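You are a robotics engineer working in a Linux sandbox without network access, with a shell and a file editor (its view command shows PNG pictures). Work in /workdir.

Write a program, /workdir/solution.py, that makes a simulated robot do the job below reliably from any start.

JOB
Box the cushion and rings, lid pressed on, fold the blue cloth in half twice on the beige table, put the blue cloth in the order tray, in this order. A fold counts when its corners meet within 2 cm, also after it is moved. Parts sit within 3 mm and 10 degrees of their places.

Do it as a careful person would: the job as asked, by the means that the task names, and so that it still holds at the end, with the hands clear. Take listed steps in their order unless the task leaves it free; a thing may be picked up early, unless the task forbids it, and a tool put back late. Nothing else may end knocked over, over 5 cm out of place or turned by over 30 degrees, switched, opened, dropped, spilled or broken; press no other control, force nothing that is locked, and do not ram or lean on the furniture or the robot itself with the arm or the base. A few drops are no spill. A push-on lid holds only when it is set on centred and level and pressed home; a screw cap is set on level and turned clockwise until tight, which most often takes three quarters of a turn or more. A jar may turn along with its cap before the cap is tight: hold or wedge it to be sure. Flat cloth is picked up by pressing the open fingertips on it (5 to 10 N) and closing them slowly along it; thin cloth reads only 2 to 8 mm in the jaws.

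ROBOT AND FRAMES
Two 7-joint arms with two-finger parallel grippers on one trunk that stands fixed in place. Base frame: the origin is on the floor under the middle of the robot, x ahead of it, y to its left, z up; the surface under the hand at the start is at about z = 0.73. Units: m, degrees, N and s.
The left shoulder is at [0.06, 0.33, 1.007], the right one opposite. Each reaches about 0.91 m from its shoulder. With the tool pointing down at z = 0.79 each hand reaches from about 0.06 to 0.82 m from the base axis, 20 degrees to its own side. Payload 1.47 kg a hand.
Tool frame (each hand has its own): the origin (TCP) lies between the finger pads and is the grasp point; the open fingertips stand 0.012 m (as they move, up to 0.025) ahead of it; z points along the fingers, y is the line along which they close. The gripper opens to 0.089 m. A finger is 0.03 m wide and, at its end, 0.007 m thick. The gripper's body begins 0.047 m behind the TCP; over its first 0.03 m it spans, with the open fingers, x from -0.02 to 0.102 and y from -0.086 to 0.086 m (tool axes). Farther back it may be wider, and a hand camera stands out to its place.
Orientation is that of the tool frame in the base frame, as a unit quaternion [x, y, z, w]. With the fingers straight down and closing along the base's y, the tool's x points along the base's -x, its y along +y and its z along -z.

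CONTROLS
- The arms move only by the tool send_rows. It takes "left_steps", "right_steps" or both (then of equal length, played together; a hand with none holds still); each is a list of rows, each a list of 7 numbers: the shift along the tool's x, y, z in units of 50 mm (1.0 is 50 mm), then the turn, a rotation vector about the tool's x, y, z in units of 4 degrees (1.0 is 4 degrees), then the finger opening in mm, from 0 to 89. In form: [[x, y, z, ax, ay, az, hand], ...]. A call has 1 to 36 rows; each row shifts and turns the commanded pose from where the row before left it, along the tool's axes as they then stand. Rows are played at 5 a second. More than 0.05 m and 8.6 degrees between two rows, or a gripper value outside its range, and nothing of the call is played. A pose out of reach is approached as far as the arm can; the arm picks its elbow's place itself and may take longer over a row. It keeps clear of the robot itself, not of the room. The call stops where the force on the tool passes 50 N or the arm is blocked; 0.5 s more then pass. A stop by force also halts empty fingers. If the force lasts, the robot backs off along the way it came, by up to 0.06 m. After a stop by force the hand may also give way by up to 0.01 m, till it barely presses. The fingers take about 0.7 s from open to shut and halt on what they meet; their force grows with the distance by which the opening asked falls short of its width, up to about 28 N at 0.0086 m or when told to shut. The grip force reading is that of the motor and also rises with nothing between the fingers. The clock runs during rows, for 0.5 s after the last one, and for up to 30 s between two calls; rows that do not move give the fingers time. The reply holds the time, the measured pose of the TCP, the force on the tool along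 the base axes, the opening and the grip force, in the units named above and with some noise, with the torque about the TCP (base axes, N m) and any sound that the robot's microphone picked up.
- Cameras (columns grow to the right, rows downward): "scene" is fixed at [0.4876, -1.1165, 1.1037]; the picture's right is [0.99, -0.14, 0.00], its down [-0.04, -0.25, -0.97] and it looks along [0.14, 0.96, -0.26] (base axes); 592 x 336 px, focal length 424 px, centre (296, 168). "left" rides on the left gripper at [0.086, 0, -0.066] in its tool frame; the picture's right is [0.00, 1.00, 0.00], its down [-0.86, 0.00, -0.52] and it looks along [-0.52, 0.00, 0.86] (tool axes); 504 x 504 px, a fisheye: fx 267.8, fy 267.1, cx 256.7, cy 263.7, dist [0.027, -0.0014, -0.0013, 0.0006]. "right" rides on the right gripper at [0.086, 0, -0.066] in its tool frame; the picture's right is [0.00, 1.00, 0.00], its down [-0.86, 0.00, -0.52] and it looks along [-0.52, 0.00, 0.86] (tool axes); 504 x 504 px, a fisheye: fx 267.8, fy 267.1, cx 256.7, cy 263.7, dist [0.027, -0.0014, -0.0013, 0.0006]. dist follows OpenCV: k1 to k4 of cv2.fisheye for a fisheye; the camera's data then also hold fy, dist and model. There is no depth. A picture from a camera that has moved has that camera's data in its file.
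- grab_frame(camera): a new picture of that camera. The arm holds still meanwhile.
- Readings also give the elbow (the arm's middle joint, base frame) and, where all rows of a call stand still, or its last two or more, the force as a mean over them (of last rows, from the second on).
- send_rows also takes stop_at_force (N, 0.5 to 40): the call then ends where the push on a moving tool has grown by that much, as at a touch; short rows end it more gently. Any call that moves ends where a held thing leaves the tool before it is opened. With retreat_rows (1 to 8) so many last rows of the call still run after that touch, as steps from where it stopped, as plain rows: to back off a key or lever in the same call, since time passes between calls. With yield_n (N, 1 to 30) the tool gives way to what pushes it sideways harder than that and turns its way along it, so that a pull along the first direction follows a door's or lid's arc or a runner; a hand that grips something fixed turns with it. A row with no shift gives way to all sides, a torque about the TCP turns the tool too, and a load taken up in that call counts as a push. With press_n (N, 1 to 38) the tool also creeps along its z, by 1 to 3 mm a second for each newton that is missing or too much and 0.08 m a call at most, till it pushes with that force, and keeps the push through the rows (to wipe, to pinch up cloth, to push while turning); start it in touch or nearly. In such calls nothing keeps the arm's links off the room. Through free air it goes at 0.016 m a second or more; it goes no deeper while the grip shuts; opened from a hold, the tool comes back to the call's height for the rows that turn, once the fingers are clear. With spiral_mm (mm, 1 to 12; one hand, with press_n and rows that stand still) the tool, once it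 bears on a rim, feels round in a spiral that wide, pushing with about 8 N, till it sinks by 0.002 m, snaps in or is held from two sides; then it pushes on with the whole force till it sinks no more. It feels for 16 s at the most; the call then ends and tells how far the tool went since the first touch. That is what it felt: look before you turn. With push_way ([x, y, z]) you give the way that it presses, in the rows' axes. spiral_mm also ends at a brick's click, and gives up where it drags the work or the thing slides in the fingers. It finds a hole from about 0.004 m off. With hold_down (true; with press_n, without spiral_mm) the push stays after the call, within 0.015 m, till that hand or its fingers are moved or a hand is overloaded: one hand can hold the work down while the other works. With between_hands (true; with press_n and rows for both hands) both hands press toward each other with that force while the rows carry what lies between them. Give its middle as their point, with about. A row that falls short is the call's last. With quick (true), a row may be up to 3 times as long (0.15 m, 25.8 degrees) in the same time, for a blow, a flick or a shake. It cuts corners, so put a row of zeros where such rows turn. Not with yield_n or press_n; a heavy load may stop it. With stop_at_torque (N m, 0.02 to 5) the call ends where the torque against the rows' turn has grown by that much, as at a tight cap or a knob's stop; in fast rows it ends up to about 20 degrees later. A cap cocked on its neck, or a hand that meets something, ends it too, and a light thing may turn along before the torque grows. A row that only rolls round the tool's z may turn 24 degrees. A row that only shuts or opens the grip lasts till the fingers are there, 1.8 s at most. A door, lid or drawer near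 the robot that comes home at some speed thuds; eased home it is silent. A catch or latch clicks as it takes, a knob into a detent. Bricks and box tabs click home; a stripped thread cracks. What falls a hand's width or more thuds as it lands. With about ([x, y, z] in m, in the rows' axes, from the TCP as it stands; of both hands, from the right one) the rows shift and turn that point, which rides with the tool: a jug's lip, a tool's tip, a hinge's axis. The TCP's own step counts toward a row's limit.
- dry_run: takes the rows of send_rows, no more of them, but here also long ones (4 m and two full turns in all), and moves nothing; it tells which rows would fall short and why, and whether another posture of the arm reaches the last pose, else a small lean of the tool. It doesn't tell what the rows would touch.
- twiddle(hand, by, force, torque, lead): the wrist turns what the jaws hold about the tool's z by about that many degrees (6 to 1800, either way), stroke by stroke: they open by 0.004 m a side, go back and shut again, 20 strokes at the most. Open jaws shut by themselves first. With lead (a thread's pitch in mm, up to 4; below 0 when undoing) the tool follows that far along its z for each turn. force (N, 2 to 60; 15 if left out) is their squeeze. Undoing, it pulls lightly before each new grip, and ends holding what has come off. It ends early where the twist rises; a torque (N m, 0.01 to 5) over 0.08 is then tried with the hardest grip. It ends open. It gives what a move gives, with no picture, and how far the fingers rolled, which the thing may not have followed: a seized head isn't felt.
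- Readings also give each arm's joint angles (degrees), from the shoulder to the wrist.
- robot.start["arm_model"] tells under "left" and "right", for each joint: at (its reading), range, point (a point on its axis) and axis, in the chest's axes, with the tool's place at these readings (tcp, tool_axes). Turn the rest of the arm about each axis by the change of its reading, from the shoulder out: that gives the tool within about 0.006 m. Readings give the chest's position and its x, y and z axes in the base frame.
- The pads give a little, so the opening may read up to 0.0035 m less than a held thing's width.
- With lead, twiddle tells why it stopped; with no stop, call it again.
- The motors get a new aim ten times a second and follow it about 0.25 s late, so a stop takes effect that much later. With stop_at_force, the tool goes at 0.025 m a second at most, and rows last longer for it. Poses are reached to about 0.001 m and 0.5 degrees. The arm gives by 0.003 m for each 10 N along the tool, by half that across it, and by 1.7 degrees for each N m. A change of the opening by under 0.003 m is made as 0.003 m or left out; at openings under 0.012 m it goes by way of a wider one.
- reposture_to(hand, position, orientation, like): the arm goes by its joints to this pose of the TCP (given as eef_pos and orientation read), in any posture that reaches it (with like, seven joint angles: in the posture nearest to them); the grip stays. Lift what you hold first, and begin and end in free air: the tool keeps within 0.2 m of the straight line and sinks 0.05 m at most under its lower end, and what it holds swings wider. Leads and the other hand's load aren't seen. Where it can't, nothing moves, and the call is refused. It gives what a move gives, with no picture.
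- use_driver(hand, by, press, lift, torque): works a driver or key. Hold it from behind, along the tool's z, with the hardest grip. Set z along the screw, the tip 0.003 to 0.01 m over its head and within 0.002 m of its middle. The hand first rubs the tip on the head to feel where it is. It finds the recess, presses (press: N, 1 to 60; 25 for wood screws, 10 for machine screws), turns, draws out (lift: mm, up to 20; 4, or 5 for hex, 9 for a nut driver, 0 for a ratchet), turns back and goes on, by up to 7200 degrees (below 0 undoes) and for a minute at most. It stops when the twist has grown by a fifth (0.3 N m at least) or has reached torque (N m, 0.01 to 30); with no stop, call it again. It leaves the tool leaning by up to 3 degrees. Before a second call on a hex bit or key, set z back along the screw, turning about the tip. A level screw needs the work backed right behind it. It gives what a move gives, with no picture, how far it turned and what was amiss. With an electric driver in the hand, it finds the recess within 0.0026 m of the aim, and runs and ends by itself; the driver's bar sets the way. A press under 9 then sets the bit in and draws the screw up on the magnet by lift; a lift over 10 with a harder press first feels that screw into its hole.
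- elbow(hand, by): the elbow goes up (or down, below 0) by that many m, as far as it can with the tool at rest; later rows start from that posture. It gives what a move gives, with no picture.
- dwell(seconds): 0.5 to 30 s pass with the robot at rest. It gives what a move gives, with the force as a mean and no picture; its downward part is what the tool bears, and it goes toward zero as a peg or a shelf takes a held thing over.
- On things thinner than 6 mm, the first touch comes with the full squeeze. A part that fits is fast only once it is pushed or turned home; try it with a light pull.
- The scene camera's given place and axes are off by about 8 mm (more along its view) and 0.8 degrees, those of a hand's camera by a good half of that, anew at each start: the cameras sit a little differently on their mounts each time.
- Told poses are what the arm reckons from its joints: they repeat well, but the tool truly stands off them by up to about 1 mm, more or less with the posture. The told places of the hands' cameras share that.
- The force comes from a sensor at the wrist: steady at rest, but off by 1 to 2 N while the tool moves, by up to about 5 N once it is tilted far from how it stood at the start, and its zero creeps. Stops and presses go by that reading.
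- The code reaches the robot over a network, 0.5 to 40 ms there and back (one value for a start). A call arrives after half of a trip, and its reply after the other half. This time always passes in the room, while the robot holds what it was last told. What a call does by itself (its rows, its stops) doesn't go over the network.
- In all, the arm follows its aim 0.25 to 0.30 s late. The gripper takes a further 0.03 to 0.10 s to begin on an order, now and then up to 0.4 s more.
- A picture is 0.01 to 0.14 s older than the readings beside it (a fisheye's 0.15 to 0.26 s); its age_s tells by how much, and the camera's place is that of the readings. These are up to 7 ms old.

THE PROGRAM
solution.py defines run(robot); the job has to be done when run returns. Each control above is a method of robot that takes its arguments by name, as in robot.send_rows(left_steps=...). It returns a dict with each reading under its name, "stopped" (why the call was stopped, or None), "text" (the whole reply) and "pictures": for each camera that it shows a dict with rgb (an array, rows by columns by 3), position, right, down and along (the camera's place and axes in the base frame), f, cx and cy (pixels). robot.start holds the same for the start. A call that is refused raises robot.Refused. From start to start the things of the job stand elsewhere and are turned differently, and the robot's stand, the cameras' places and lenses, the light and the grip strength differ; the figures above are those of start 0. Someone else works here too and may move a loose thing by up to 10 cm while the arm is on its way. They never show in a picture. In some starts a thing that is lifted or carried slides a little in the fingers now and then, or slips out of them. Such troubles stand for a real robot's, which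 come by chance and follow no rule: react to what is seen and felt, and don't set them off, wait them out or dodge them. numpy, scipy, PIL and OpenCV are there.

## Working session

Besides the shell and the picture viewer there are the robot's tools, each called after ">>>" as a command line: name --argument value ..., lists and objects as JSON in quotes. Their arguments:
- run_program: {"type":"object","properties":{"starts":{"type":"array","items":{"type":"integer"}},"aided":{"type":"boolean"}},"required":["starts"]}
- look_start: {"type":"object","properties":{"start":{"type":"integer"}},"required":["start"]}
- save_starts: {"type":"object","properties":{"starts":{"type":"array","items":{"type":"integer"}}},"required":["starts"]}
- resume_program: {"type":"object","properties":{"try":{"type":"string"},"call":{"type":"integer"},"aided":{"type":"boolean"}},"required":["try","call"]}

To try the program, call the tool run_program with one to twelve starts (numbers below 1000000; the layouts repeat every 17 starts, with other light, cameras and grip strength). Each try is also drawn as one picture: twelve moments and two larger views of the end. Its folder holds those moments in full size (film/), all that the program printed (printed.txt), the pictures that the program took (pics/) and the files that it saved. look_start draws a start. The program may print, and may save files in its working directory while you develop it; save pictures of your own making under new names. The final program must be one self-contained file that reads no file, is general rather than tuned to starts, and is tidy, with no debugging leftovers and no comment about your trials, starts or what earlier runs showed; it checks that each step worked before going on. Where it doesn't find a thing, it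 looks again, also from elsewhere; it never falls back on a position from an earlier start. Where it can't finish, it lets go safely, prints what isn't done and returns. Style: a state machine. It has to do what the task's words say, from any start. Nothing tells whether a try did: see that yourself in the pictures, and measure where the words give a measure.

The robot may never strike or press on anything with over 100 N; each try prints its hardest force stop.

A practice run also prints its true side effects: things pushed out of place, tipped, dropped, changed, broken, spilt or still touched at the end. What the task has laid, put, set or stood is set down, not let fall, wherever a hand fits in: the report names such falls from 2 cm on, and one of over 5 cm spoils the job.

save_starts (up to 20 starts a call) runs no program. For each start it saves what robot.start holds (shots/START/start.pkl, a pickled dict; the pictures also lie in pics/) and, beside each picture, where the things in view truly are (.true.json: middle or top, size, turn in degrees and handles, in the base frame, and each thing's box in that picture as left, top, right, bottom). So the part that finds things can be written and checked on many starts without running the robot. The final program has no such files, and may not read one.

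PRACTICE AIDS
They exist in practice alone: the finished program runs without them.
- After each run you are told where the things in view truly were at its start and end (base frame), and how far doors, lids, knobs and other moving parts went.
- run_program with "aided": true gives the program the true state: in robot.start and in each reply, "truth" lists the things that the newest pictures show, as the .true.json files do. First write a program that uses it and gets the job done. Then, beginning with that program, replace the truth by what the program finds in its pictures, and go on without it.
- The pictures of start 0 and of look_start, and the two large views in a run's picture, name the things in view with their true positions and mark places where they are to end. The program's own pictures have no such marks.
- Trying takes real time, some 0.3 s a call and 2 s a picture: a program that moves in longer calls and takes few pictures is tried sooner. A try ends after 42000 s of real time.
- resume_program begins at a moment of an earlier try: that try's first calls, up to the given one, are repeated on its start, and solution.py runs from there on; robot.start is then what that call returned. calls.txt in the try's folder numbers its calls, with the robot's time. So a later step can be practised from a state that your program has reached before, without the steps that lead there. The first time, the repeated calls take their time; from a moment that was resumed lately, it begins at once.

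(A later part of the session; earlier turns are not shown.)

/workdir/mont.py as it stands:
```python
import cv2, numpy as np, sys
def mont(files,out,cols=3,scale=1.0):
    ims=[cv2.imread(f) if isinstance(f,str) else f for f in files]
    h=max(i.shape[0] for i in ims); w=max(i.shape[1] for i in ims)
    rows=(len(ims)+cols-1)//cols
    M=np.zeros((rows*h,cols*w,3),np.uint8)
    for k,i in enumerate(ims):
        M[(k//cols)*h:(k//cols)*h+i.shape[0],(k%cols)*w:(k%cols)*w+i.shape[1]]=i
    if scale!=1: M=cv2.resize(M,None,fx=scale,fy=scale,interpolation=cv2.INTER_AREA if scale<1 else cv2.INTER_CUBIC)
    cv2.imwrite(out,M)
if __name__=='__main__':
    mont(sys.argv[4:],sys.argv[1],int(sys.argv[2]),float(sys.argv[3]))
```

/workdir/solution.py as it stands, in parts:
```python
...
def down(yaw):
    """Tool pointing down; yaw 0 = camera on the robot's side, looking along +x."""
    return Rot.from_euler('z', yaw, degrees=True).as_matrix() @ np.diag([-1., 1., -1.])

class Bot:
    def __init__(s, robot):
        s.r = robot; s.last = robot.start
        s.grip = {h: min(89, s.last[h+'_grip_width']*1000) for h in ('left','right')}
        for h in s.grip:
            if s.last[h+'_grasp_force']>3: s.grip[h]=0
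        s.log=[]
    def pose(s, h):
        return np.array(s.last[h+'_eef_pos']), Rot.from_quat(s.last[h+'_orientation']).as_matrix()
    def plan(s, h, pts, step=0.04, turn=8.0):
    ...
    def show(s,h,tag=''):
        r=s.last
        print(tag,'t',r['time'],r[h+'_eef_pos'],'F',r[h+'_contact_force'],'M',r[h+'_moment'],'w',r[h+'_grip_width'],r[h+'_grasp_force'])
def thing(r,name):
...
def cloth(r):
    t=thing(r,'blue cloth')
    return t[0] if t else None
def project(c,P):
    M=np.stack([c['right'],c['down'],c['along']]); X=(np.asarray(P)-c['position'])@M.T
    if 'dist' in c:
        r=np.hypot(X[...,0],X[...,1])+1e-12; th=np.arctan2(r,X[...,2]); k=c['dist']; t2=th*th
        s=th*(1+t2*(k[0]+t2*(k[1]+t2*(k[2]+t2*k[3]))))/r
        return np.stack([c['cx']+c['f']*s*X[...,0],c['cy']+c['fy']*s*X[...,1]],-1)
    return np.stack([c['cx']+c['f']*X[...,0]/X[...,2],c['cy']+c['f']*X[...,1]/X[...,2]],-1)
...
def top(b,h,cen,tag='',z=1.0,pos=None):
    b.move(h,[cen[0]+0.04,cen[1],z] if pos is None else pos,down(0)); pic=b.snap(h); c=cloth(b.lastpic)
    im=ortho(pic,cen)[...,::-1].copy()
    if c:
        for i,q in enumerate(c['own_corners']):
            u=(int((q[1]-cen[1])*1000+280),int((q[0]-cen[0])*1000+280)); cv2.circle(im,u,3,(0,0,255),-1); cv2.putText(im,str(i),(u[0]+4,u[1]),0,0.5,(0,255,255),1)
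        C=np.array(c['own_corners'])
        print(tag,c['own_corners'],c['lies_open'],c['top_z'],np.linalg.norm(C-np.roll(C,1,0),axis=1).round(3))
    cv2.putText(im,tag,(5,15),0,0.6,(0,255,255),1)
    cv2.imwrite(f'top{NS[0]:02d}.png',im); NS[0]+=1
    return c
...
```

```bash
cd /workdir
cat > dev/motion.py <<'E'
import cv2
import numpy as np
from scipy import ndimage
from scipy.optimize import least_squares
from scipy.spatial.transform import Rotation

# --------------------------------------------------------------------------
# Geometry
# --------------------------------------------------------------------------

UP = np.array([0.0, 0.0, 1.0])
SHOULDER = {"left": np.array([0.06, 0.33]), "right": np.array([0.06, -0.33])}


def rotation(vector):
    return Rotation.from_rotvec(vector).as_matrix()


def rotvec(matrix):
    return Rotation.from_matrix(matrix).as_rotvec()


def turn_z(degrees):
    return rotation(np.radians(degrees) * UP)


def unit(vector):
    vector = np.asarray(vector, float)
    return vector / (np.linalg.norm(vector) + 1e-12)


def heading(vector):
    return float(np.degrees(np.arctan2(vector[1], vector[0])))


def direction(degrees):
    return np.array([np.cos(np.radians(degrees)), np.sin(np.radians(degrees))])


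def nearest_angle(angle, to, period=360.0):
    return angle + period * np.round((to - angle) / period)


def at(xy, z):
    return np.array([xy[0], xy[1], z], float)


def tip_reach(opening):
    """How far the fingertips stand ahead of the TCP at this opening (m)."""
    return float(np.interp(opening, [0.0, 0.02, 0.04, 0.055, 0.07, 0.089],
                           [0.0250, 0.0250, 0.0238, 0.0217, 0.0184, 0.012]))


class Pose:
    """A tool pose: the TCP, the wrist's unwrapped yaw and a lean off the vertical.

    At yaw 180 the camera is on the side away from the robot and the wrist is
    in the middle of its range. The lean is a rotation vector in the base frame.
    """

    FLIP = np.diag([-1.0, 1.0, -1.0])

    def __init__(self, p, yaw, lean=(0.0, 0.0, 0.0)):
        self.p = np.array(p, float)
        self.yaw = float(yaw)
        self.lean = np.array(lean, float)

    @property
    def R(self):
        return rotation(self.lean) @ turn_z(self.yaw) @ self.FLIP

    @classmethod
    def of(cls, p, R, yaw_near):
        axis = np.cross(-UP, R[:, 2])
        lean = unit(axis) * np.arctan2(np.linalg.norm(axis), -R[2, 2])
        level = rotation(-lean) @ R @ cls.FLIP
        return cls(p, nearest_angle(heading(level[:, 0]), yaw_near), lean)

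    def shifted(self, by):
        return Pose(self.p + by, self.yaw, self.lean)

    def at_height(self, z):
        return Pose(at(self.p, z), self.yaw, self.lean)

    def toward(self, other, share):
        return Pose(self.p + share * (other.p - self.p),
                    self.yaw + share * (other.yaw - self.yaw),
                    self.lean + share * (other.lean - self.lean))


def mid_yaw(hand, xy):
    """The yaw at which this hand's wrist is in the middle of its range."""
    return 180.0 + heading(np.asarray(xy)[:2] - SHOULDER[hand])


# --------------------------------------------------------------------------
# Motion
# --------------------------------------------------------------------------

class Rig:
    """The two arms, driven by poses in the base frame."""

    def __init__(self, robot):
        self.robot = robot
        self.reading = robot.start
        self.short = False
        self.jaw = {hand: 0.0 if self.reading[hand + "_grasp_force"] > 3
                    else min(89.0, 1000 * self.width(hand)) for hand in SHOULDER}

    def pose(self, hand):
        p = self.reading[hand + "_eef_pos"]
        R = Rotation.from_quat(self.reading[hand + "_orientation"]).as_matrix()
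        roll = self.reading[hand + "_joint angles"][6]
        return Pose.of(p, R, mid_yaw(hand, p) + (roll if hand == "left" else -roll))

    def width(self, hand):
        return self.reading[hand + "_grip_width"]

    def force(self, hand):
        return np.array(self.reading.get(hand + "_mean force", self.reading[hand + "_contact_force"]))

    @property
    def stopped(self):
        return bool(self.reading["stopped"])

    def send(self, rows, **options):
        steps = {hand + "_steps": [[float(v) for v in row] for row in rows[hand]] for hand in rows}
        self.reading = self.robot.send_rows(**steps, **options)
        self.short = any("out of reach" in key for key in self.reading)
        for hand in rows:
            self.jaw[hand] = rows[hand][-1][6]
        return not (self.stopped or self.short)

    def sample(self, paths, step, turn):
        """Cuts the hands' paths into poses that lie a row apart."""
        now = {hand: self.pose(hand) for hand in paths}
        poses = {hand: [] for hand in paths}
        for goals in zip(*paths.values()):
            goals = dict(zip(paths, goals))
            count = 1
            for hand, goal in goals.items():
                angle = np.hypot(goal.yaw - now[hand].yaw,
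                                 np.degrees(np.linalg.norm(goal.lean - now[hand].lean)))
                count = max(count, np.linalg.norm(goal.p - now[hand].p) / step, angle / turn)
            count = int(np.ceil(count))
            for hand, goal in goals.items():
                poses[hand] += [now[hand].toward(goal, (i + 1) / count) for i in range(count)]
            now = goals
        return poses

    def rows(self, hand, poses, jaw=None):
        jaw = self.jaw[hand] if jaw is None else jaw
        rows, last = [], self.pose(hand)
        for pose in poses:
            R = last.R
            rows.append([*(R.T @ (pose.p - last.p) / 0.05),
                         *(np.degrees(rotvec(R.T @ pose.R)) / 4), jaw])
            last = pose
        return rows

    def follow(self, paths, jaw=None, step=0.045, turn=8.0, rest=0, **options):
        """Plays a list of poses for each hand; False if it was stopped or fell short."""
        poses = self.sample(paths, step, turn)
        for hand in poses:
            poses[hand] += poses[hand][-1:] * rest
        for first in range(0, len(next(iter(poses.values()))), 36):
            rows = {hand: self.rows(hand, poses[hand][first:first + 36], jaw) for hand in poses}
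            if not self.send(rows, **options):
                return False
        return True

    def move(self, hand, *poses, **options):
        return self.follow({hand: list(poses)}, **options)

    def set_jaws(self, hands, opening, rows=1, **options):
        """Takes the jaws of these hands to an opening (mm) in so many rows."""
        return self.send({hand: [[0, 0, 0, 0, 0, 0, value] for value in
                                 np.linspace(self.jaw[hand], opening, rows + 1)[1:]]
                          for hand in hands}, **options)

    def picture(self, camera):
        self.frame = self.robot.grab_frame(camera=camera)
        return self.frame["pictures"][camera]
E
cat > dev/dbg.py <<'E'
import pickle, time
def thing(r,name): return [t for t in r['truth'] if t['name']==name]
def cloth(r):
    t=thing(r,'blue cloth') if 'truth' in r else None
    return t[0] if t else None
def dproject(c,P):
    M=np.stack([c['right'],c['down'],c['along']]); X=(np.asarray(P)-c['position'])@M.T
    r=np.hypot(X[...,0],X[...,1])+1e-12; th=np.arctan2(r,X[...,2]); k=c['dist']; t2=th*th
    s=th*(1+t2*(k[0]+t2*(k[1]+t2*(k[2]+t2*k[3]))))/r
    return np.stack([c['cx']+c['f']*s*X[...,0],c['cy']+c['fy']*s*X[...,1]],-1)
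def dortho(c,cen,half=0.24,res=0.001,z=0.732):
    n=int(2*half/res); a=(np.arange(n)-n/2)*res
    P=np.stack(np.broadcast_arrays(cen[0]+a[:,None],cen[1]+a[None,:],z),-1)
    uv=dproject(c,P).astype(np.float32)
    return cv2.remap(c['rgb'],uv[...,0],uv[...,1],cv2.INTER_LINEAR)
NS=[0]; T0=time.time()
def show(b,h,tag=''):
    r=b.reading
    print(tag,h,'t',r['time'],'real',round(time.time()-T0),r[h+'_eef_pos'],'F',r[h+'_contact_force'],'w',r[h+'_grip_width'],r[h+'_grasp_force'],[v for k,v in r.items() if 'reach' in k] or '')
def top(b,h,cen,tag='',z=1.03):
    b.move(h,Pose([cen[0]-0.06,cen[1],z],180),rest=2); pic=b.picture(h); c=cloth(b.frame)
    im=dortho(pic,cen)[...,::-1].copy()
    if c:
        for i,q in enumerate(c['own_corners']):
            u=(int((q[1]-cen[1])*1000+240),int((q[0]-cen[0])*1000+240)); cv2.circle(im,u,2,(0,0,255),-1); cv2.putText(im,str(i),(u[0]+4,u[1]),0,0.5,(0,255,255),1)
        C=np.array(c['own_corners'])
        print(tag,'t',b.reading['time'],c['own_corners'],c['lies_open'],c['top_z'],np.linalg.norm(C-np.roll(C,1,0),axis=1).round(3))
    cv2.putText(im,tag,(5,15),0,0.6,(0,255,255),1)
    cv2.imwrite(f'top{NS[0]:02d}.png',im); NS[0]+=1
    return c
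def pinch(b,G,open_mm=40,z=0.73,f=7,n=6):
    b.follow({h:[b.pose(h).at_height(max(0.85,b.pose(h).p[2])),Pose(at(g,0.85),y),Pose(at(g,z+0.031),y)] for h,(g,y) in G.items()},jaw=open_mm)
    if b.short or b.stopped: print('approach',b.reading['text'])
    for h in G:
        b.set_jaws([h],open_mm,4,press_n=f)
        b.set_jaws([h],0,n,press_n=f); show(b,h,'closed')
PARK={'left':Pose([0.35,0.5,1.0],180),'right':Pose([0.35,-0.4,1.0],180)}
E
cat > dev/e6.py <<'E'
def run(robot):
    b=Rig(robot)
    c=cloth(robot.start); C=np.array(c['own_corners']); m=np.array(c['centre'])
    tray=thing(robot.start,'order tray')[0]; board=thing(robot.start,'grey work board')[0]
    x0=thing(robot.start,'beige table')[0]['top'][0]-0.395
    yc=(tray.get('top',tray.get('centre'))[1]+board['centre'][1])/2
    cen=(x0+0.2,yc); print('cen',cen)
    b.follow({h:[PARK[h]] for h in PARK})
    def Y(h,g,a): return nearest_angle(a,mid_yaw(h,g),180)
    d=unit((m-C[2])[:2]); g=C[2][:2]+0.025*d
    pinch(b,{'left':(g,Y('left',g,heading(d)))})
    y=b.pose('left').yaw
    b.move('left',b.pose('left').at_height(0.85),Pose([x0+0.36,yc-0.08,1.2],y),rest=5)
    b.move('left',Pose([x0+0.34,yc-0.07,1.14],y),Pose([x0+0.10,yc+0.06,0.80],y),Pose([x0+0.06,yc+0.08,0.762],y),step=0.025)
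    b.set_jaws(['left'],30,2); b.move('left',b.pose('left').at_height(0.86))
    c=top(b,'left',cen,'dragged'); C=np.array(c['own_corners'])[:,:2]
    d=unit(C[0]-C[2]); gA=C[2]+0.025*d
    e=direction(heading(-d)-45); inn=direction(heading(-d)+45)
    if e[1]>inn[1]: e,inn=inn,e
    gE=C[0]+0.075*e+0.02*inn
    pinch(b,{'left':(gA,Y('left',gA,heading(d))),'right':(gE,Y('right',gE,heading(inn)))})
    def lay(gl,gr,hang):
        s=np.linalg.norm(gl-gr)/2+0.003
        rot=nearest_angle(90-heading(gl-gr),0); yl=b.pose('left').yaw+rot; yr=b.pose('right').yaw+rot
        def P(x,z): return {'left':Pose([x,yc+s,z],yl),'right':Pose([x,yc-s,z],yr)}
        def go(L,**k):
            if not b.follow({h:[q[h] for q in L] for h in PARK},**k): print(b.reading['text'])
        go([{h:b.pose(h).at_height(0.9) for h in PARK},P(x0+0.08+hang,0.80+hang)],rest=4)
        print(cloth(robot.grab_frame(camera='scene'))['own_corners'],b.force('left'),b.force('right'))
        go([P(x0+0.06+hang,0.755+hang),P(x0+0.10,0.785),P(x0+0.06,0.76)],step=0.025)
        b.set_jaws(PARK,30,2)
        go([P(x0+0.06,0.86)]); b.move('right',PARK['right'])
    lay(gA,gE,0.26)
    c=top(b,'left',cen,'onefold'); C=np.array(c['own_corners'])[:,:2]
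    far=1 if C[1][0]>C[3][0] else 3
    pair=sorted([far,0],key=lambda i:-C[i][1])
    G={}
    for h,i,j in (('left',pair[0],pair[1]),('right',pair[1],pair[0])):
        e=unit(C[j]-C[i]); n=np.array([-e[1],e[0]]); n*=np.sign(n@(C[2]-C[i])); d=unit(e+n)
        g=C[i]+0.025*d; G[h]=(g,Y(h,g,heading(d)))
    pinch(b,G)
    lay(G['left'][0],G['right'][0],0.28)
    c=top(b,'left',cen,'flat')
E
cat dev/motion.py dev/dbg.py dev/e6.py > solution.py
```

```text
(no output)
```

>>> run_program --starts '[4,10]' --aided true

```text
start 4: the program ran to its end; ended at 91 s after 36 calls; force stops 0; side effects: none; picture: runs/007_start4/film.png
truly, at the start (base frame, m): ring box middle [0.303, -0.178, 0.744], turned -107.0 degrees; ring cushion middle [0.372, -0.375, 0.742], turned -14.0 degrees; copper ring middle [0.448, -0.226, 0.75], turned 115.0 degrees; copper ring middle [0.416, -0.264, 0.75], turned -111.0 degrees; copper ring middle [0.483, -0.142, 0.75], turned 137.0 degrees; ring box lid middle [0.623, -0.088, 0.745], turned -115.0 degrees; blue cloth middle [0.454, 0.107, 0.745], its own corners [[0.505, 0.022, 0.731], [0.441, 0.1, 0.731], [0.36, 0.228, 0.731], [0.521, 0.087, 0.731]], 26% lying open; beige table top [0.646, 0.152, 0.73], turned 90.0 degrees; order tray top [0.432, 0.491, 0.734], turned -107.0 degrees; grey work board middle [0.416, -0.198, 0.737], turned -90.0 degrees; order tray middle [0.432, 0.491, 0.744], turned -107.0 degrees
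truly, at the end (base frame, m): ring box middle [0.303, -0.178, 0.744], turned -107.0 degrees; ring cushion middle [0.372, -0.375, 0.742], turned -14.0 degrees; copper ring middle [0.448, -0.226, 0.75], turned 115.0 degrees; copper ring middle [0.416, -0.264, 0.75], turned -111.0 degrees; copper ring middle [0.483, -0.142, 0.75], turned 137.0 degrees; ring box lid middle [0.623, -0.088, 0.745], turned -115.0 degrees; blue cloth middle [0.346, 0.175, 0.74], its own corners [[0.363, 0.004, 0.733], [0.303, 0.184, 0.733], [0.48, 0.287, 0.755], [0.392, 0.272, 0.731]], 28% lying open; beige table top [0.646, 0.152, 0.73], turned 90.0 degrees; order tray top [0.432, 0.491, 0.734], turned -107.0 degrees; grey work board middle [0.416, -0.198, 0.737], turned -90.0 degrees
cen (0.451, 0.1465)
closed left t 17.3 real 32 [0.3751, 0.2083, 0.756] F [-0.1, -0.1, 6.3] w 0.0065 2.9 
dragged t 31.2 [[0.599, 0.015, 0.731], [0.46, 0.107, 0.732], [0.295, 0.245, 0.731], [0.473, 0.133, 0.731]] 0.42 0.769 [0.173 0.167 0.215 0.21 ]
closed left t 40.5 real 82 [0.3167, 0.2292, 0.7559] F [0.1, 0.1, 6.4] w 0.003 27.7 
closed right t 44.5 real 101 [0.5259, 0.0257, 0.7579] F [0.1, 0.5, 7.5] w 0.0072 23.4 
[[0.559, -0.047, 0.965], [0.572, 0.071, 0.894], [0.588, 0.318, 1.04], [0.604, 0.113, 0.813]] [ 0.22 -0.15 -0.2 ] [-0.25 -0.03 -0.02]
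onefold t 61.3 [[0.352, -0.047, 0.731], [0.379, 0.088, 0.731], [0.308, 0.322, 0.739], [0.456, 0.123, 0.731]] 0.57 0.753 [0.199 0.138 0.245 0.248]
closed left t 70.1 real 163 [0.4328, 0.1169, 0.7559] F [-0.7, 0.7, 6.8] w 0.0023 28.1 
closed right t 73.7 real 179 [0.3498, -0.0209, 0.7561] F [-0.4, 0.3, 7.5] w 0.0019 28.7 
time: 77.0
left_eef_pos: [0.611, 0.2274, 1.075]
left_orientation: [0.924, 0.382, -0.005, 0.001]
left_contact_force: [-0.6, -6.8, -1.4]
left_moment: [-0.25, 0.17, 0.03]
left_grip_width: 0.0023
left_grasp_force: 28.0
left_joint angles: [-4.6, 18.4, 19.2, 76.7, -5.6, 86.3, 59.0]
left_elbow: [0.2002, 0.324, 1.269]
right_eef_pos: [0.5849, 0.056, 1.0572]
right_orientation: [0.405, 0.914, -0.001, -0.002]
right_contact_force: [1.4, 7.4, 0.5]
right_moment: [0.1, -0.03, -0.13]
right_grip_width: 0.0019
right_grasp_force: 27.7
right_joint angles: [41.2, 53.1, -21.9, 23.2, 18.1, 105.3, -99.8]
right_elbow: [0.271, -0.171, 1.1441]
right hand out of reach, approached as far as the arm can: row 12 (row 12: the arm is stretched; short by 0.032 m and 3.0 degrees)
left joints allow a turn about the tool's z of: [260.0, -120.0]
right joints allow a turn about the tool's z of: [280.0, -80.0]
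chest position: [0.0002, -0.0, 1.007]
chest axes: [[1.0, 0.0, 0.0], [0.0, 1.0, 0.0], [0.0, 0.0, 1.0]]
[[0.635, 0.041, 1.002], [0.569, 0.198, 1.026], [0.636, 0.244, 0.84], [0.611, 0.263, 0.983]] [-0.6 -6.8 -1.4] [1.4 7.4 0.5]
flat t 91.0 [[0.363, 0.004, 0.733], [0.303, 0.184, 0.733], [0.48, 0.287, 0.755], [0.392, 0.272, 0.731]] 0.28 0.763 [0.27  0.19  0.206 0.092]

start 10: the program ran to its end; ended at 92 s after 36 calls; force stops 1, the hardest at 85 N; side effects: none; picture: runs/007_start10/film.png
truly, at the start (base frame, m): ring box middle [0.318, -0.051, 0.744], turned 85.0 degrees; ring cushion middle [0.414, -0.12, 0.751], turned 57.0 degrees; copper ring middle [0.338, -0.242, 0.75], turned -15.0 degrees; copper ring middle [0.256, -0.358, 0.741], turned 74.0 degrees; copper ring middle [0.516, -0.136, 0.741], turned 127.0 degrees; ring box lid middle [0.455, -0.275, 0.754], turned 4.0 degrees; blue cloth middle [0.398, 0.106, 0.747], its own corners [[0.469, 0.035, 0.731], [0.389, 0.109, 0.731], [0.284, 0.161, 0.731], [0.457, 0.086, 0.732]], 24% lying open; beige table top [0.596, 0.152, 0.73], turned 90.0 degrees; order tray top [0.383, 0.49, 0.734], turned -94.0 degrees; grey work board middle [0.361, -0.2, 0.737], turned -93.0 degrees; order tray middle [0.383, 0.49, 0.744], turned -94.0 degrees
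truly, at the end (base frame, m): ring box middle [0.339, -0.043, 0.743], turned 89.0 degrees; ring cushion middle [0.414, -0.12, 0.751], turned 57.0 degrees; copper ring middle [0.338, -0.242, 0.75], turned -15.0 degrees; copper ring middle [0.256, -0.358, 0.741], turned 74.0 degrees; copper ring middle [0.516, -0.136, 0.741], turned 127.0 degrees; ring box lid middle [0.455, -0.275, 0.754], turned 4.0 degrees; blue cloth middle [0.398, 0.062, 0.741], its own corners [[0.29, 0.036, 0.736], [0.508, 0.054, 0.731], [0.25, 0.13, 0.734], [0.445, 0.081, 0.762]], 23% lying open; beige table top [0.596, 0.152, 0.73], turned 90.0 degrees; order tray top [0.383, 0.49, 0.734], turned -94.0 degrees; grey work board middle [0.361, -0.2, 0.737], turned -93.0 degrees
ach time: 61.5
left_eef_pos: [0.4058, 0.073, 0.7739]
left_orientation: [0.995, 0.096, -0.008, -0.004]
left_contact_force: [0.2, 0.5, -0.6]
left_moment: [-0.07, 0.07, 0.0]
left_grip_width: 0.0396
left_grasp_force: 0.0
left_joint angles: [22.7, 14.0, 13.4, 136.2, -5.6, 31.3, 51.5]
left_elbow: [0.167, 0.2719, 1.2791]
right_eef_pos: [0.3177, -0.0572, 0.7794]
right_orientation: [0.635, 0.773, -0.007, 0.001]
right_contact_force: [0.6, -0.5, 4.1]
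right_moment: [-0.07, 0.11, 0.02]
right_grip_width: 0.0432
right_grasp_force: 0.6
right_joint angles: [55.1, 4.6, -8.2, 147.9, 1.1, 28.4, -55.3]
right_elbow: [0.1089, -0.2731, 1.2951]
left joints allow a turn about the tool's z of: [260.0, -130.0]
right joints allow a turn about the tool's z of: [230.0, -120.0]
chest position: [0.0002, -0.0, 1.0068]
chest axes: [[1.0, 0.0, -0.0001], [0.0, 1.0, 0.0], [0.0001, 0.0, 1.0]]
stops so far: 1, the hardest at 85 N
stopped in row 16 (right hand): the force on the tool passed its limit at 85 N (the readings are from after the stop); the commanded pose is now the measured one
closed left t 70.6 real 197 [0.4079, 0.0719, 0.7578] F [-1.0, 0.3, 8.1] w 0.0079 3.7 
closed right t 74.9 real 227 [0.3165, -0.0575, 0.7798] F [-1.9, -0.5, 6.4] w 0.0013 28.0 
time: 76.0
left_eef_pos: [0.407, 0.0731, 0.8612]
left_orientation: [0.995, 0.098, -0.003, -0.002]
left_contact_force: [-0.4, 0.9, -0.9]
left_moment: [-0.14, -0.03, -0.01]
left_grip_width: 0.0
left_grasp_force: 21.1
left_joint angles: [21.9, 2.0, 14.6, 133.5, -0.7, 45.1, 48.2]
left_elbow: [0.111, 0.295, 1.2982]
right_eef_pos: [0.3169, -0.0587, 0.8685]
right_orientation: [0.635, 0.772, -0.006, 0.0]
right_contact_force: [0.0, 0.0, -0.2]
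right_moment: [0.01, 0.01, 0.0]
right_grip_width: 0.0007
right_grasp_force: 27.4
right_joint angles: [53.9, -9.4, -7.3, 144.6, -1.7, 45.4, -53.2]
right_elbow: [0.0669, -0.3312, 1.305]
left joints allow a turn about the tool's z of: [220.0, -120.0]
right joints allow a turn about the tool's z of: [230.0, -120.0]
chest position: [-0.0, -0.0, 1.0068]
chest axes: [[1.0, 0.0, 0.0], [0.0, 1.0, 0.0], [0.0, 0.0, 1.0]]
stops so far: 1, the hardest at 85 N
stopped in row 4 (left hand): the held thing left the tool; the commanded pose is now the measured one
[[0.33, -0.089, 0.825], [0.406, 0.103, 0.731], [0.271, 0.314, 0.743], [0.442, 0.073, 0.731]] [-0.4  0.9 -0.9] [ 0.   0.  -0.2]
flat t 91.8 [[0.29, 0.036, 0.736], [0.508, 0.054, 0.731], [0.25, 0.13, 0.734], [0.445, 0.081, 0.762]] 0.23 0.782 [0.163 0.219 0.269 0.203]
```

```bash
cd /workdir; python3 mont.py v/a.png 3 1 runs/007_start*/top0*.png
```

```text
(no output)
```

View /workdir/v/a.png

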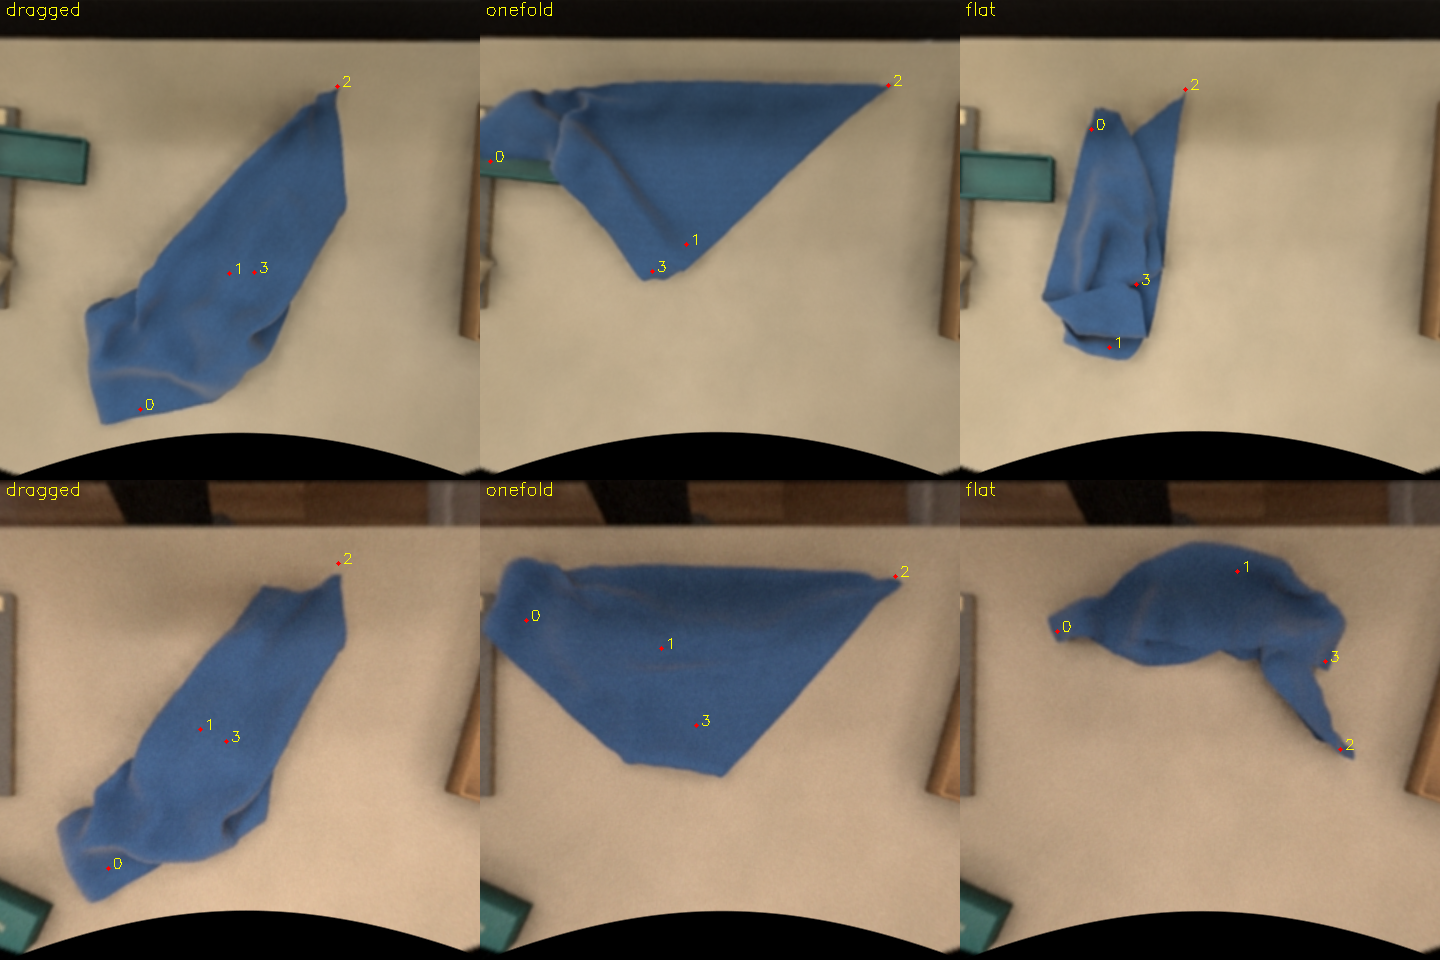

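```bash
cd /workdir
cat > dev/camera.py <<'E'


# --------------------------------------------------------------------------
# Cameras and colours
# --------------------------------------------------------------------------

class View:
    """A picture from a hand camera, with the camera's mounting error taken out.

    The error is a shift (m) and a rotation vector, both in the camera's axes.
    """

    def __init__(self, picture, mount=np.zeros(6)):
        self.rgb = np.ascontiguousarray(picture["rgb"])
        self.told_p = np.array(picture["position"], float)
        u, _, vt = np.linalg.svd(np.stack([picture[k] for k in ("right", "down", "along")], 1))
        self.told_R = u @ vt
        self.focal = np.array([picture["f"], picture.get("fy", picture["f"])], float)
        self.centre = np.array([picture["cx"], picture["cy"]], float)
        self.dist = np.array(picture["dist"], float)
        self.remount(mount)

    def remount(self, mount):
        self.p = self.told_p + self.told_R @ mount[:3]
        self.R = self.told_R @ rotation(mount[3:])

    def bend(self, angle):
        k, square = self.dist, angle * angle
        return angle * (1 + square * (k[0] + square * (k[1] + square * (k[2] + square * k[3]))))

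    def project(self, points):
        local = (np.asarray(points) - self.p) @ self.R
        radius = np.hypot(local[..., 0], local[..., 1]) + 1e-12
        scale = self.bend(np.arctan2(radius, local[..., 2])) / radius
        return self.centre + self.focal * local[..., :2] * scale[..., None]

    def rays(self, pixels):
        flat = (np.asarray(pixels, float) - self.centre) / self.focal
        radius = np.linalg.norm(flat, axis=-1) + 1e-12
        angle = radius.copy()
        for _ in range(6):
            angle += radius - self.bend(angle)
        local = np.concatenate([flat * (np.sin(angle) / radius)[..., None], np.cos(angle)[..., None]], -1)
        return local @ self.R.T

    def on_plane(self, pixels, z):
        rays = self.rays(pixels)
        return self.p + rays * ((z - self.p[2]) / np.minimum(rays[..., 2], -1e-3))[..., None]

    def sample(self, image, pixels):
        pixels = np.asarray(pixels, np.float32)
        return cv2.remap(image, pixels[..., 0], pixels[..., 1], cv2.INTER_LINEAR)


class Grid:
    """A square raster on a level plane: rows run along x, columns along y."""

    def __init__(self, centre, half, cell):
        self.cell = cell
        self.size = int(round(2 * half / cell))
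        self.origin = np.asarray(centre, float)[:2] - half

    def points(self, z):
        steps = np.arange(self.size) * self.cell
        return np.stack(np.broadcast_arrays(self.origin[0] + steps[:, None], self.origin[1] + steps[None, :], z), -1)

    def to_xy(self, pixels):
        return self.origin + np.asarray(pixels, float)[..., ::-1] * self.cell

    def to_pixels(self, xy):
        return ((np.asarray(xy, float)[..., :2] - self.origin) / self.cell)[..., ::-1]

    def warp(self, view, image, z):
        return view.sample(image, view.project(self.points(z)))
E
cat > dev/t_col.py <<'E'
import pickle, json, sys
exec(open('dev/motion.py').read()); exec(open('dev/camera.py').read())
def truth(i):
    T={}
    for c in ['scene','right','left']:
        for t in json.load(open(f'shots/{i}/pics/000_{c}.true.json'))['things']:
            t.pop('box',None); T[json.dumps(t)]=t
    return list(T.values())
for i in range(17):
    s=pickle.load(open(f'shots/{i}/start.pkl','rb')); T=truth(i)
    def get(n): return [t for t in T if t['name']==n][0]
    out=[]
    for cam in ('right','left'):
        v=View(s['pictures'][cam]); im=cv2.GaussianBlur(v.rgb.astype(np.float32),(0,0),1.2)
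        def col(p): return v.sample(im,v.project(np.array(p))[None,None])[0,0]
        tc=get('beige table')['top']; tab=col([tc[0]+0.15,(v.p[1]+tc[1])/2,0.73])
        def f(p):
            l=np.log((col(p)+4)/(tab+4)); return '%5.2f %5.2f %5.2f|'%(l[1],l[2]-l[0],l[2]-l[1])
        if cam=='right':
            out+=[str(tab.round().astype(int)).ljust(14),'lid',f(np.array(get('ring box lid')['centre'])+[0,0,0.015]),'box',f(get('ring box')['centre']),'brd',f(get('grey work board')['centre'])]
        else:
            tr=get('order tray'); out+=['clo',f(get('blue cloth')['centre']),'tray',f(tr.get('top',tr.get('centre')))]
    print(i,*out)
E
python3 dev/t_col.py
```

```text
0 [173 158 137]  lid -0.61  0.58  0.11| box -0.61  0.72  0.14| brd -0.64  0.15  0.10| clo -1.04  0.73  0.42| tray -0.39 -0.42 -0.23|
1 [180 164 137]  lid -0.34  0.43  0.09| box -0.71  0.74  0.13| brd -0.78  0.14  0.09| clo -0.61  0.95  0.50| tray -0.35 -0.42 -0.24|
2 [202 181 156]  lid -0.27  0.44  0.08| box -0.41  0.63  0.13| brd -0.48  0.11  0.07| clo -0.39  0.62  0.39| tray -0.26 -0.39 -0.24|
3 [159 142 115]  lid -0.52  0.66  0.11| box -0.71  0.59  0.13| brd -0.64  0.17  0.11| clo -0.79  0.96  0.50| tray -0.29 -0.40 -0.22|
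4 [206 181 149]  lid -0.34  0.53  0.08| box -0.65  0.67  0.11| brd -0.56  0.12  0.07| clo -0.55  0.96  0.50| tray -0.35 -0.40 -0.22|
5 [216 194 171]  lid -0.20  0.31  0.04| box -0.43  0.63  0.12| brd -0.39  0.12  0.08| clo -0.55  0.90  0.48| tray -0.44 -0.43 -0.24|
6 [11 11  9]     lid  1.86  0.30  0.05| box -1.30  0.17  0.15| brd  1.73  0.12  0.09| clo -0.62  0.96  0.50| tray -0.33 -0.39 -0.22|
7 [221 198 165]  lid -0.27  0.47  0.08| box -0.41  0.58  0.13| brd -0.47 -0.49 -0.16| clo -0.76  0.82  0.49| tray -0.33 -0.37 -0.21|
8 [181 166 145]  lid -0.47  0.72  0.12| box -0.54  0.75  0.15| brd -0.53  0.13  0.09| clo -0.46  0.72  0.44| tray -0.27 -0.38 -0.21|
9 [195 167 135]  lid -0.42  0.56  0.07| box -0.58  0.75  0.12| brd -0.27 -0.31 -0.11| clo -0.76  0.93  0.50| tray -0.44 -0.47 -0.26|
10 [204 186 148]  lid -0.37  0.46  0.07| box -0.56  0.64  0.13| brd -0.51  0.13  0.08| clo -0.58  0.85  0.47| tray -0.28 -0.39 -0.22|
11 [184 178 155]  lid -0.39  0.35  0.08| box -0.51  0.69  0.14| brd -0.47  0.14  0.09| clo -0.60  0.95  0.49| tray -0.62 -0.45 -0.25|
12 [148 131 109]  lid -0.14  0.52  0.10| box -0.48  0.73  0.13| brd -0.28  0.13  0.08| clo -0.78  0.97  0.51| tray -0.51 -0.46 -0.25|
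13 [171 151 122]  lid -0.61  0.63  0.14| box -0.55  0.68  0.12| brd -0.69  0.13  0.08| clo -0.75  0.91  0.48| tray -0.33 -0.40 -0.23|
14 [219 201 181]  lid -0.16  0.35  0.07| box -0.50  0.70  0.15| brd -0.70  0.02  0.01| clo -0.45  0.68  0.40| tray -0.41 -0.43 -0.24|
15 [64 53 41]     lid  0.83  0.69  0.13| box  0.65  0.71  0.14| brd  0.59  0.11  0.09| clo -0.70  0.90  0.48| tray -0.33 -0.39 -0.22|
16 [206 188 162]  lid -0.22  0.30  0.06| box -0.56  0.62  0.14| brd -0.75  0.11  0.07| clo -0.71  0.92  0.48| tray -0.42 -0.40 -0.22|
```

```bash
cd /workdir; cat > dev/clothvis.py <<'E'


def tones(rgb, white):
    """Log brightness, green over red and blue over green, against the table's colour."""
    level = np.log(cv2.GaussianBlur(rgb.astype(np.float32), (0, 0), 0.8) + 4)
    green = level[..., 1] - level[..., 0] - white[0]
    blue = level[..., 2] - level[..., 1] - white[1]
    return level.mean(-1), green.astype(np.float32), blue.astype(np.float32)


def table_white(view):
    """The table's colour, from the brighter half of what lies under the camera."""
    pixels = Grid(view.p, 0.2, 0.004).warp(view, view.rgb, TABLE_Z).reshape(-1, 3).astype(float)
    pixels = pixels[(pixels.sum(1) > np.percentile(pixels.sum(1), 50)) & (pixels.max(1) < 250)]
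    level = np.log(pixels + 4)
    return np.median(level[:, 1] - level[:, 0]), np.median(level[:, 2] - level[:, 1])


TABLE_Z = 0.73
CLOTH_SIDE = 0.30


class Outline:
    """The cloth as seen from above."""

    def __init__(self, grid, mask):
        self.grid, self.mask = grid, mask
        contour = max(cv2.findContours(mask.astype(np.uint8), cv2.RETR_EXTERNAL, cv2.CHAIN_APPROX_NONE)[0], key=len)
        self.rim = grid.to_xy(contour[:, 0])
        self.vertices = grid.to_xy(cv2.approxPolyDP(contour, 0.004 / grid.cell, True)[:, 0])
        self.inside = grid.to_xy(np.argwhere(mask)[::3, ::-1])
        self.centre = self.inside.mean(0)
        self.cover = mask.sum() * grid.cell ** 2 / CLOTH_SIDE ** 2

    @classmethod
    def find(cls, view, white, around, z=TABLE_Z + 0.002):
        grid = Grid(around, 0.4, 0.001)
        level, green, blue = (grid.warp(view, tone, z) for tone in tones(view.rgb, white))
        mask = (blue > 0.21) & (green > 0.06) & (level > 2.3)
        mask = ndimage.binary_opening(mask, iterations=2)
        labels, count = ndimage.label(mask)
        if count == 0:
            return None
        mask = ndimage.binary_fill_holes(labels == 1 + np.argmax(np.bincount(labels.ravel())[1:]))
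        return cls(grid, mask) if mask.sum() * grid.cell ** 2 > 0.003 else None

    def inward(self, point, radius=0.045):
        near = self.inside[np.linalg.norm(self.inside - point, axis=1) < radius]
        return unit((near.mean(0) if len(near) else self.centre) - point)

    def ends(self):
        """The two points of the rim that lie farthest apart."""
        gaps = np.linalg.norm(self.vertices[:, None] - self.vertices[None], axis=2)
        first, second = np.unravel_index(np.argmax(gaps), gaps.shape)
        return self.vertices[first], self.vertices[second]

    def tips(self):
        """Convex vertices as (score, point); long straight legs at a right angle score best."""
        found = []
        for before, point, after in zip(np.roll(self.vertices, 1, 0), self.vertices, np.roll(self.vertices, -1, 0)):
            a, b = before - point, after - point
            if (unit(a) + unit(b)) @ self.inward(point, 0.02) < 0:
                continue
            angle = np.degrees(np.arccos(np.clip(unit(a) @ unit(b), -1, 1)))
            legs = min(np.linalg.norm(a), 0.06) + min(np.linalg.norm(b), 0.06)
            found.append((legs + 0.5 * np.linalg.norm(point - self.centre) - 0.002 * max(0, angle - 92)
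                          - 0.0005 * max(0, 75 - angle), point))
        return sorted(found, key=lambda tip: -tip[0])

    def square(self):
        """The corners of the spread cloth that explains most of this rim, and its support."""
        best = (-1.0, None)
        for a, b in zip(self.vertices, np.roll(self.vertices, -1, 0)):
            if np.linalg.norm(b - a) < 0.08:
                continue
            along = unit(b - a)
            near = self.rim[(np.abs((self.rim - a) @ [-along[1], along[0]]) < 0.005)
                            & (np.abs((self.rim - (a + b) / 2) @ along) < 0.45 * np.linalg.norm(b - a))]
            a = near.mean(0)
            along = np.linalg.svd(near - a, full_matrices=False)[2][0]
            across = np.array([-along[1], along[0]])
            across *= np.sign(across @ (self.centre - a))
            u, v = (self.rim - a) @ along, (self.rim - a) @ across
            for start in np.arange(u.max() - CLOTH_SIDE - 0.05, u.min() + 0.05, 0.003):
                depth = np.minimum(np.minimum(u - start, start + CLOTH_SIDE - u), np.minimum(v, CLOTH_SIDE - v))
                support = (np.exp(-(depth / 0.007) ** 2).sum() - 0.5 * (depth < -0.015).sum()) * self.grid.cell
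                if support > best[0]:
                    best = (support, np.array([a + (start + s * CLOTH_SIDE) * along + t * CLOTH_SIDE * across
                                               for s, t in ((0, 0), (1, 0), (1, 1), (0, 1))]))
        return best

    def span(self, a, b, band=0.012):
        """The first and last rim point on the side from a to b, and the share of it that the rim follows."""
        along = unit(b - a)
        u, v = (self.rim - a) @ along, (self.rim - a) @ [-along[1], along[0]]
        on = (np.abs(v) < band) & (u > -0.02) & (u < np.linalg.norm(b - a) + 0.02)
        if not on.any():
            return a, a, 0.0
        points, u, v = self.rim[on], u[on], np.abs(v[on])
        share = len(np.unique(np.round(u / 0.005))) * 0.005 / np.linalg.norm(b - a)
        return points[np.argmin(u + v)], points[np.argmax(u - v)], share
E
cat > dev/e7.py <<'E'
def Y(h,g,a): return nearest_angle(a,mid_yaw(h,g),180)
class X:
    def __init__(s,robot):
        s.b=Rig(robot); s.robot=robot
        T=robot.start if thing(robot.start,'order tray') and thing(robot.start,'grey work board') else robot.grab_frame(camera='scene')
        tray=thing(T,'order tray')[0]; board=thing(T,'grey work board')[0]
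        s.x0=thing(T,'beige table')[0]['top'][0]-0.395
        a=np.radians(tray['yaw']); s.ymax=tray.get('top',tray.get('centre'))[1]-0.1175*(abs(np.cos(a))+abs(np.sin(a)))
        s.ymin=board['centre'][1]+0.13
        s.yc=(s.ymin+s.ymax)/2; s.cen=np.array([s.x0+0.2,s.yc]); print('zone',s.x0,s.ymin,s.ymax)
        s.white=None
    def look(s,tag):
        b=s.b
        b.follow({'left':[b.pose('left').at_height(max(0.86,b.pose('left').p[2])),Pose([0.3,0.55,1.0],200)],'right':[b.pose('right').at_height(max(0.86,b.pose('right').p[2])),Pose([s.cen[0]-0.02,s.yc-0.07,1.02],180)]},rest=2)
        pic=b.picture('right'); v=View(pic)
        if s.white is None: s.white=table_white(v)
        o=Outline.find(v,s.white,s.cen); s.o=o; s.v=v
        im=dortho(pic,s.cen)[...,::-1].copy(); s.im=im
        c=cloth(b.frame); s.c=c
        if c:
            C=np.array(c['own_corners'])
            for i,q in enumerate(C): s.mark(q,(0,0,255),str(i))
            print(tag,'t',b.reading['time'],round(time.time()-T0),c['own_corners'],c['lies_open'],c['top_z'],np.linalg.norm(C-np.roll(C,1,0),axis=1).round(3),'cover',round(o.cover,2))
        cv2.putText(im,tag,(5,15),0,0.6,(0,255,255),1); NS[0]+=1; s.save()
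        return o
    def px(s,q): return (int((q[1]-s.cen[1])*1000+240),int((q[0]-s.cen[0])*1000+240))
    def mark(s,q,col,t=''):
        u=s.px(q); cv2.circle(s.im,u,2,col,-1); cv2.putText(s.im,t,(u[0]+4,u[1]),0,0.5,(0,255,255),1)
    def save(s): cv2.imwrite(f'top{NS[0]:02d}.png',s.im)
    def pinch(s,G,open_mm=40,f=7,n=6):
        b=s.b
        for h,(g,y) in G.items():
            d=direction(y+90)*open_mm/2000; cv2.line(s.im,s.px(g-d),s.px(g+d),(0,255,0),1); s.mark(g,(0,255,0),h[0])
        s.save()
        paths={h:[b.pose(h).at_height(max(0.85,b.pose(h).p[2])),Pose(at(g,0.85),y),Pose(at(g,0.80),y)] for h,(g,y) in G.items()}
        if 'right' not in G: paths['right']=[PARK['right']]*3
        if not b.follow(paths,jaw=open_mm): print('approach',b.reading['text'][-400:])
        b.follow({h:[Pose(at(g,0.759),y)] for h,(g,y) in G.items()},step=0.012,stop_at_force=6)
        b.set_jaws(G,open_mm,3,press_n=f)
        b.set_jaws(G,0,n,press_n=f)
        for h in G: show(b,h,'closed')
    def arc(s,P,H,zlow,sweep=1.0):
        L=[P(sweep*H*np.sin(a),max(zlow,0.755+H*np.cos(a))) for a in np.radians(np.linspace(0,90,10))]
        if not s.b.follow({h:[q[h] for q in L] for h in L[0]},step=0.03): print('arc',s.b.reading['text'][-400:])
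    def hang(s,tip):
        b=s.b; d=s.o.inward(tip); g=tip+0.025*d
        s.pinch({'left':(g,Y('left',g,heading(d)))})
        a=np.array([s.x0+0.03,s.yc-0.11]); e=unit([0.33,0.21]); y=b.pose('left').yaw
        b.move('left',b.pose('left').at_height(0.9),Pose(at(a,1.2),y),rest=5)
        s.arc(lambda d,z:{'left':Pose(at(a+d*e,z),y)},0.385,0.765)
        b.set_jaws(['left'],30,2)
    def lay(s,G,H,yc):
        b=s.b; s.pinch(G); gl,gr=G['left'][0],G['right'][0]
        w=np.linalg.norm(gl-gr)/2+0.002
        rot=nearest_angle(90-heading(gl-gr),0); yl=b.pose('left').yaw+rot; yr=b.pose('right').yaw+rot
        xs=s.x0+0.03
        def P(d,z): return {'left':Pose([xs+d,yc+w,z],yl),'right':Pose([xs+d,yc-w,z],yr)}
        L=[{h:b.pose(h).at_height(0.85) for h in PARK}]
        for k in np.linspace(0,1,5)[1:]:
            m=(gl+gr)/2*(1-k)+k*np.array([xs,yc]); e=direction(heading(gl-gr)+k*rot)*w; z=0.85+k*(0.80+H-0.85)
            L.append({'left':Pose(at(m+e,z),yl-(1-k)*rot),'right':Pose(at(m-e,z),yr-(1-k)*rot)})
        if not b.follow({h:[q[h] for q in L] for h in PARK},rest=4): print('lift',b.reading['text'][-400:])
        print('hang',cloth(s.robot.grab_frame(camera='scene'))['own_corners'],b.force('left'),b.force('right'),b.width('left'),b.width('right'))
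        s.arc(P,H,0.762)
        b.set_jaws(PARK,30,2)
    def step(s,k):
        o=s.look(f'step{k}')
        sup,Q=o.square()
        if Q is not None:
            cv2.polylines(s.im,[np.array([s.px(q) for q in Q])],True,(255,255,255),1); s.save()
            spans=[o.span(Q[i],Q[(i+1)%4]) for i in range(4)]
            print('support',round(sup,2),[round(x[2],2) for x in spans])
        if o.cover>0.93 and sup>0.9: return True
        if o.cover>0.48 and sup>0.4:
            a,c,_=max(spans,key=lambda x:min(x[2],1)+0.15*abs(unit(x[0]-x[1])[1])+0.3*(x[0]+x[1])[0]*(-1 if o.cover>0.8 else 0))
            if a[1]<c[1]: a,c=c,a
            G={}
            for h,t in (('left',a),('right',c)):
                d=o.inward(t); g=t+0.025*d; G[h]=(g,Y(h,g,heading(d)))
            s.lay(G,0.275,s.yc); return
        a,c=o.ends()
        if np.linalg.norm(a-c)>0.35 and k>0:
            if a[1]<c[1]: a,c=c,a
            d=o.inward(a); g=a+0.025*d; G={'left':(g,Y('left',g,heading(d)))}
            ring=o.rim[np.abs(np.linalg.norm(o.rim-c,axis=1)-0.09)<0.002]
            e=ring[np.argmax(np.linalg.norm(ring-a,axis=1))]
            d=o.inward(e,0.03); g=e+0.018*d; G['right']=(g,Y('right',g,heading(d)))
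            s.lay(G,0.23,min(s.yc,s.ymax-0.21)); return
        s.hang(o.tips()[0][1])
def run(robot):
    x=X(robot)
    for k in range(5):
        if x.step(k): break
    else: x.look('end')
E
cat dev/motion.py dev/camera.py dev/clothvis.py dev/dbg.py dev/e7.py > solution.py
```

```text
(no output)
```

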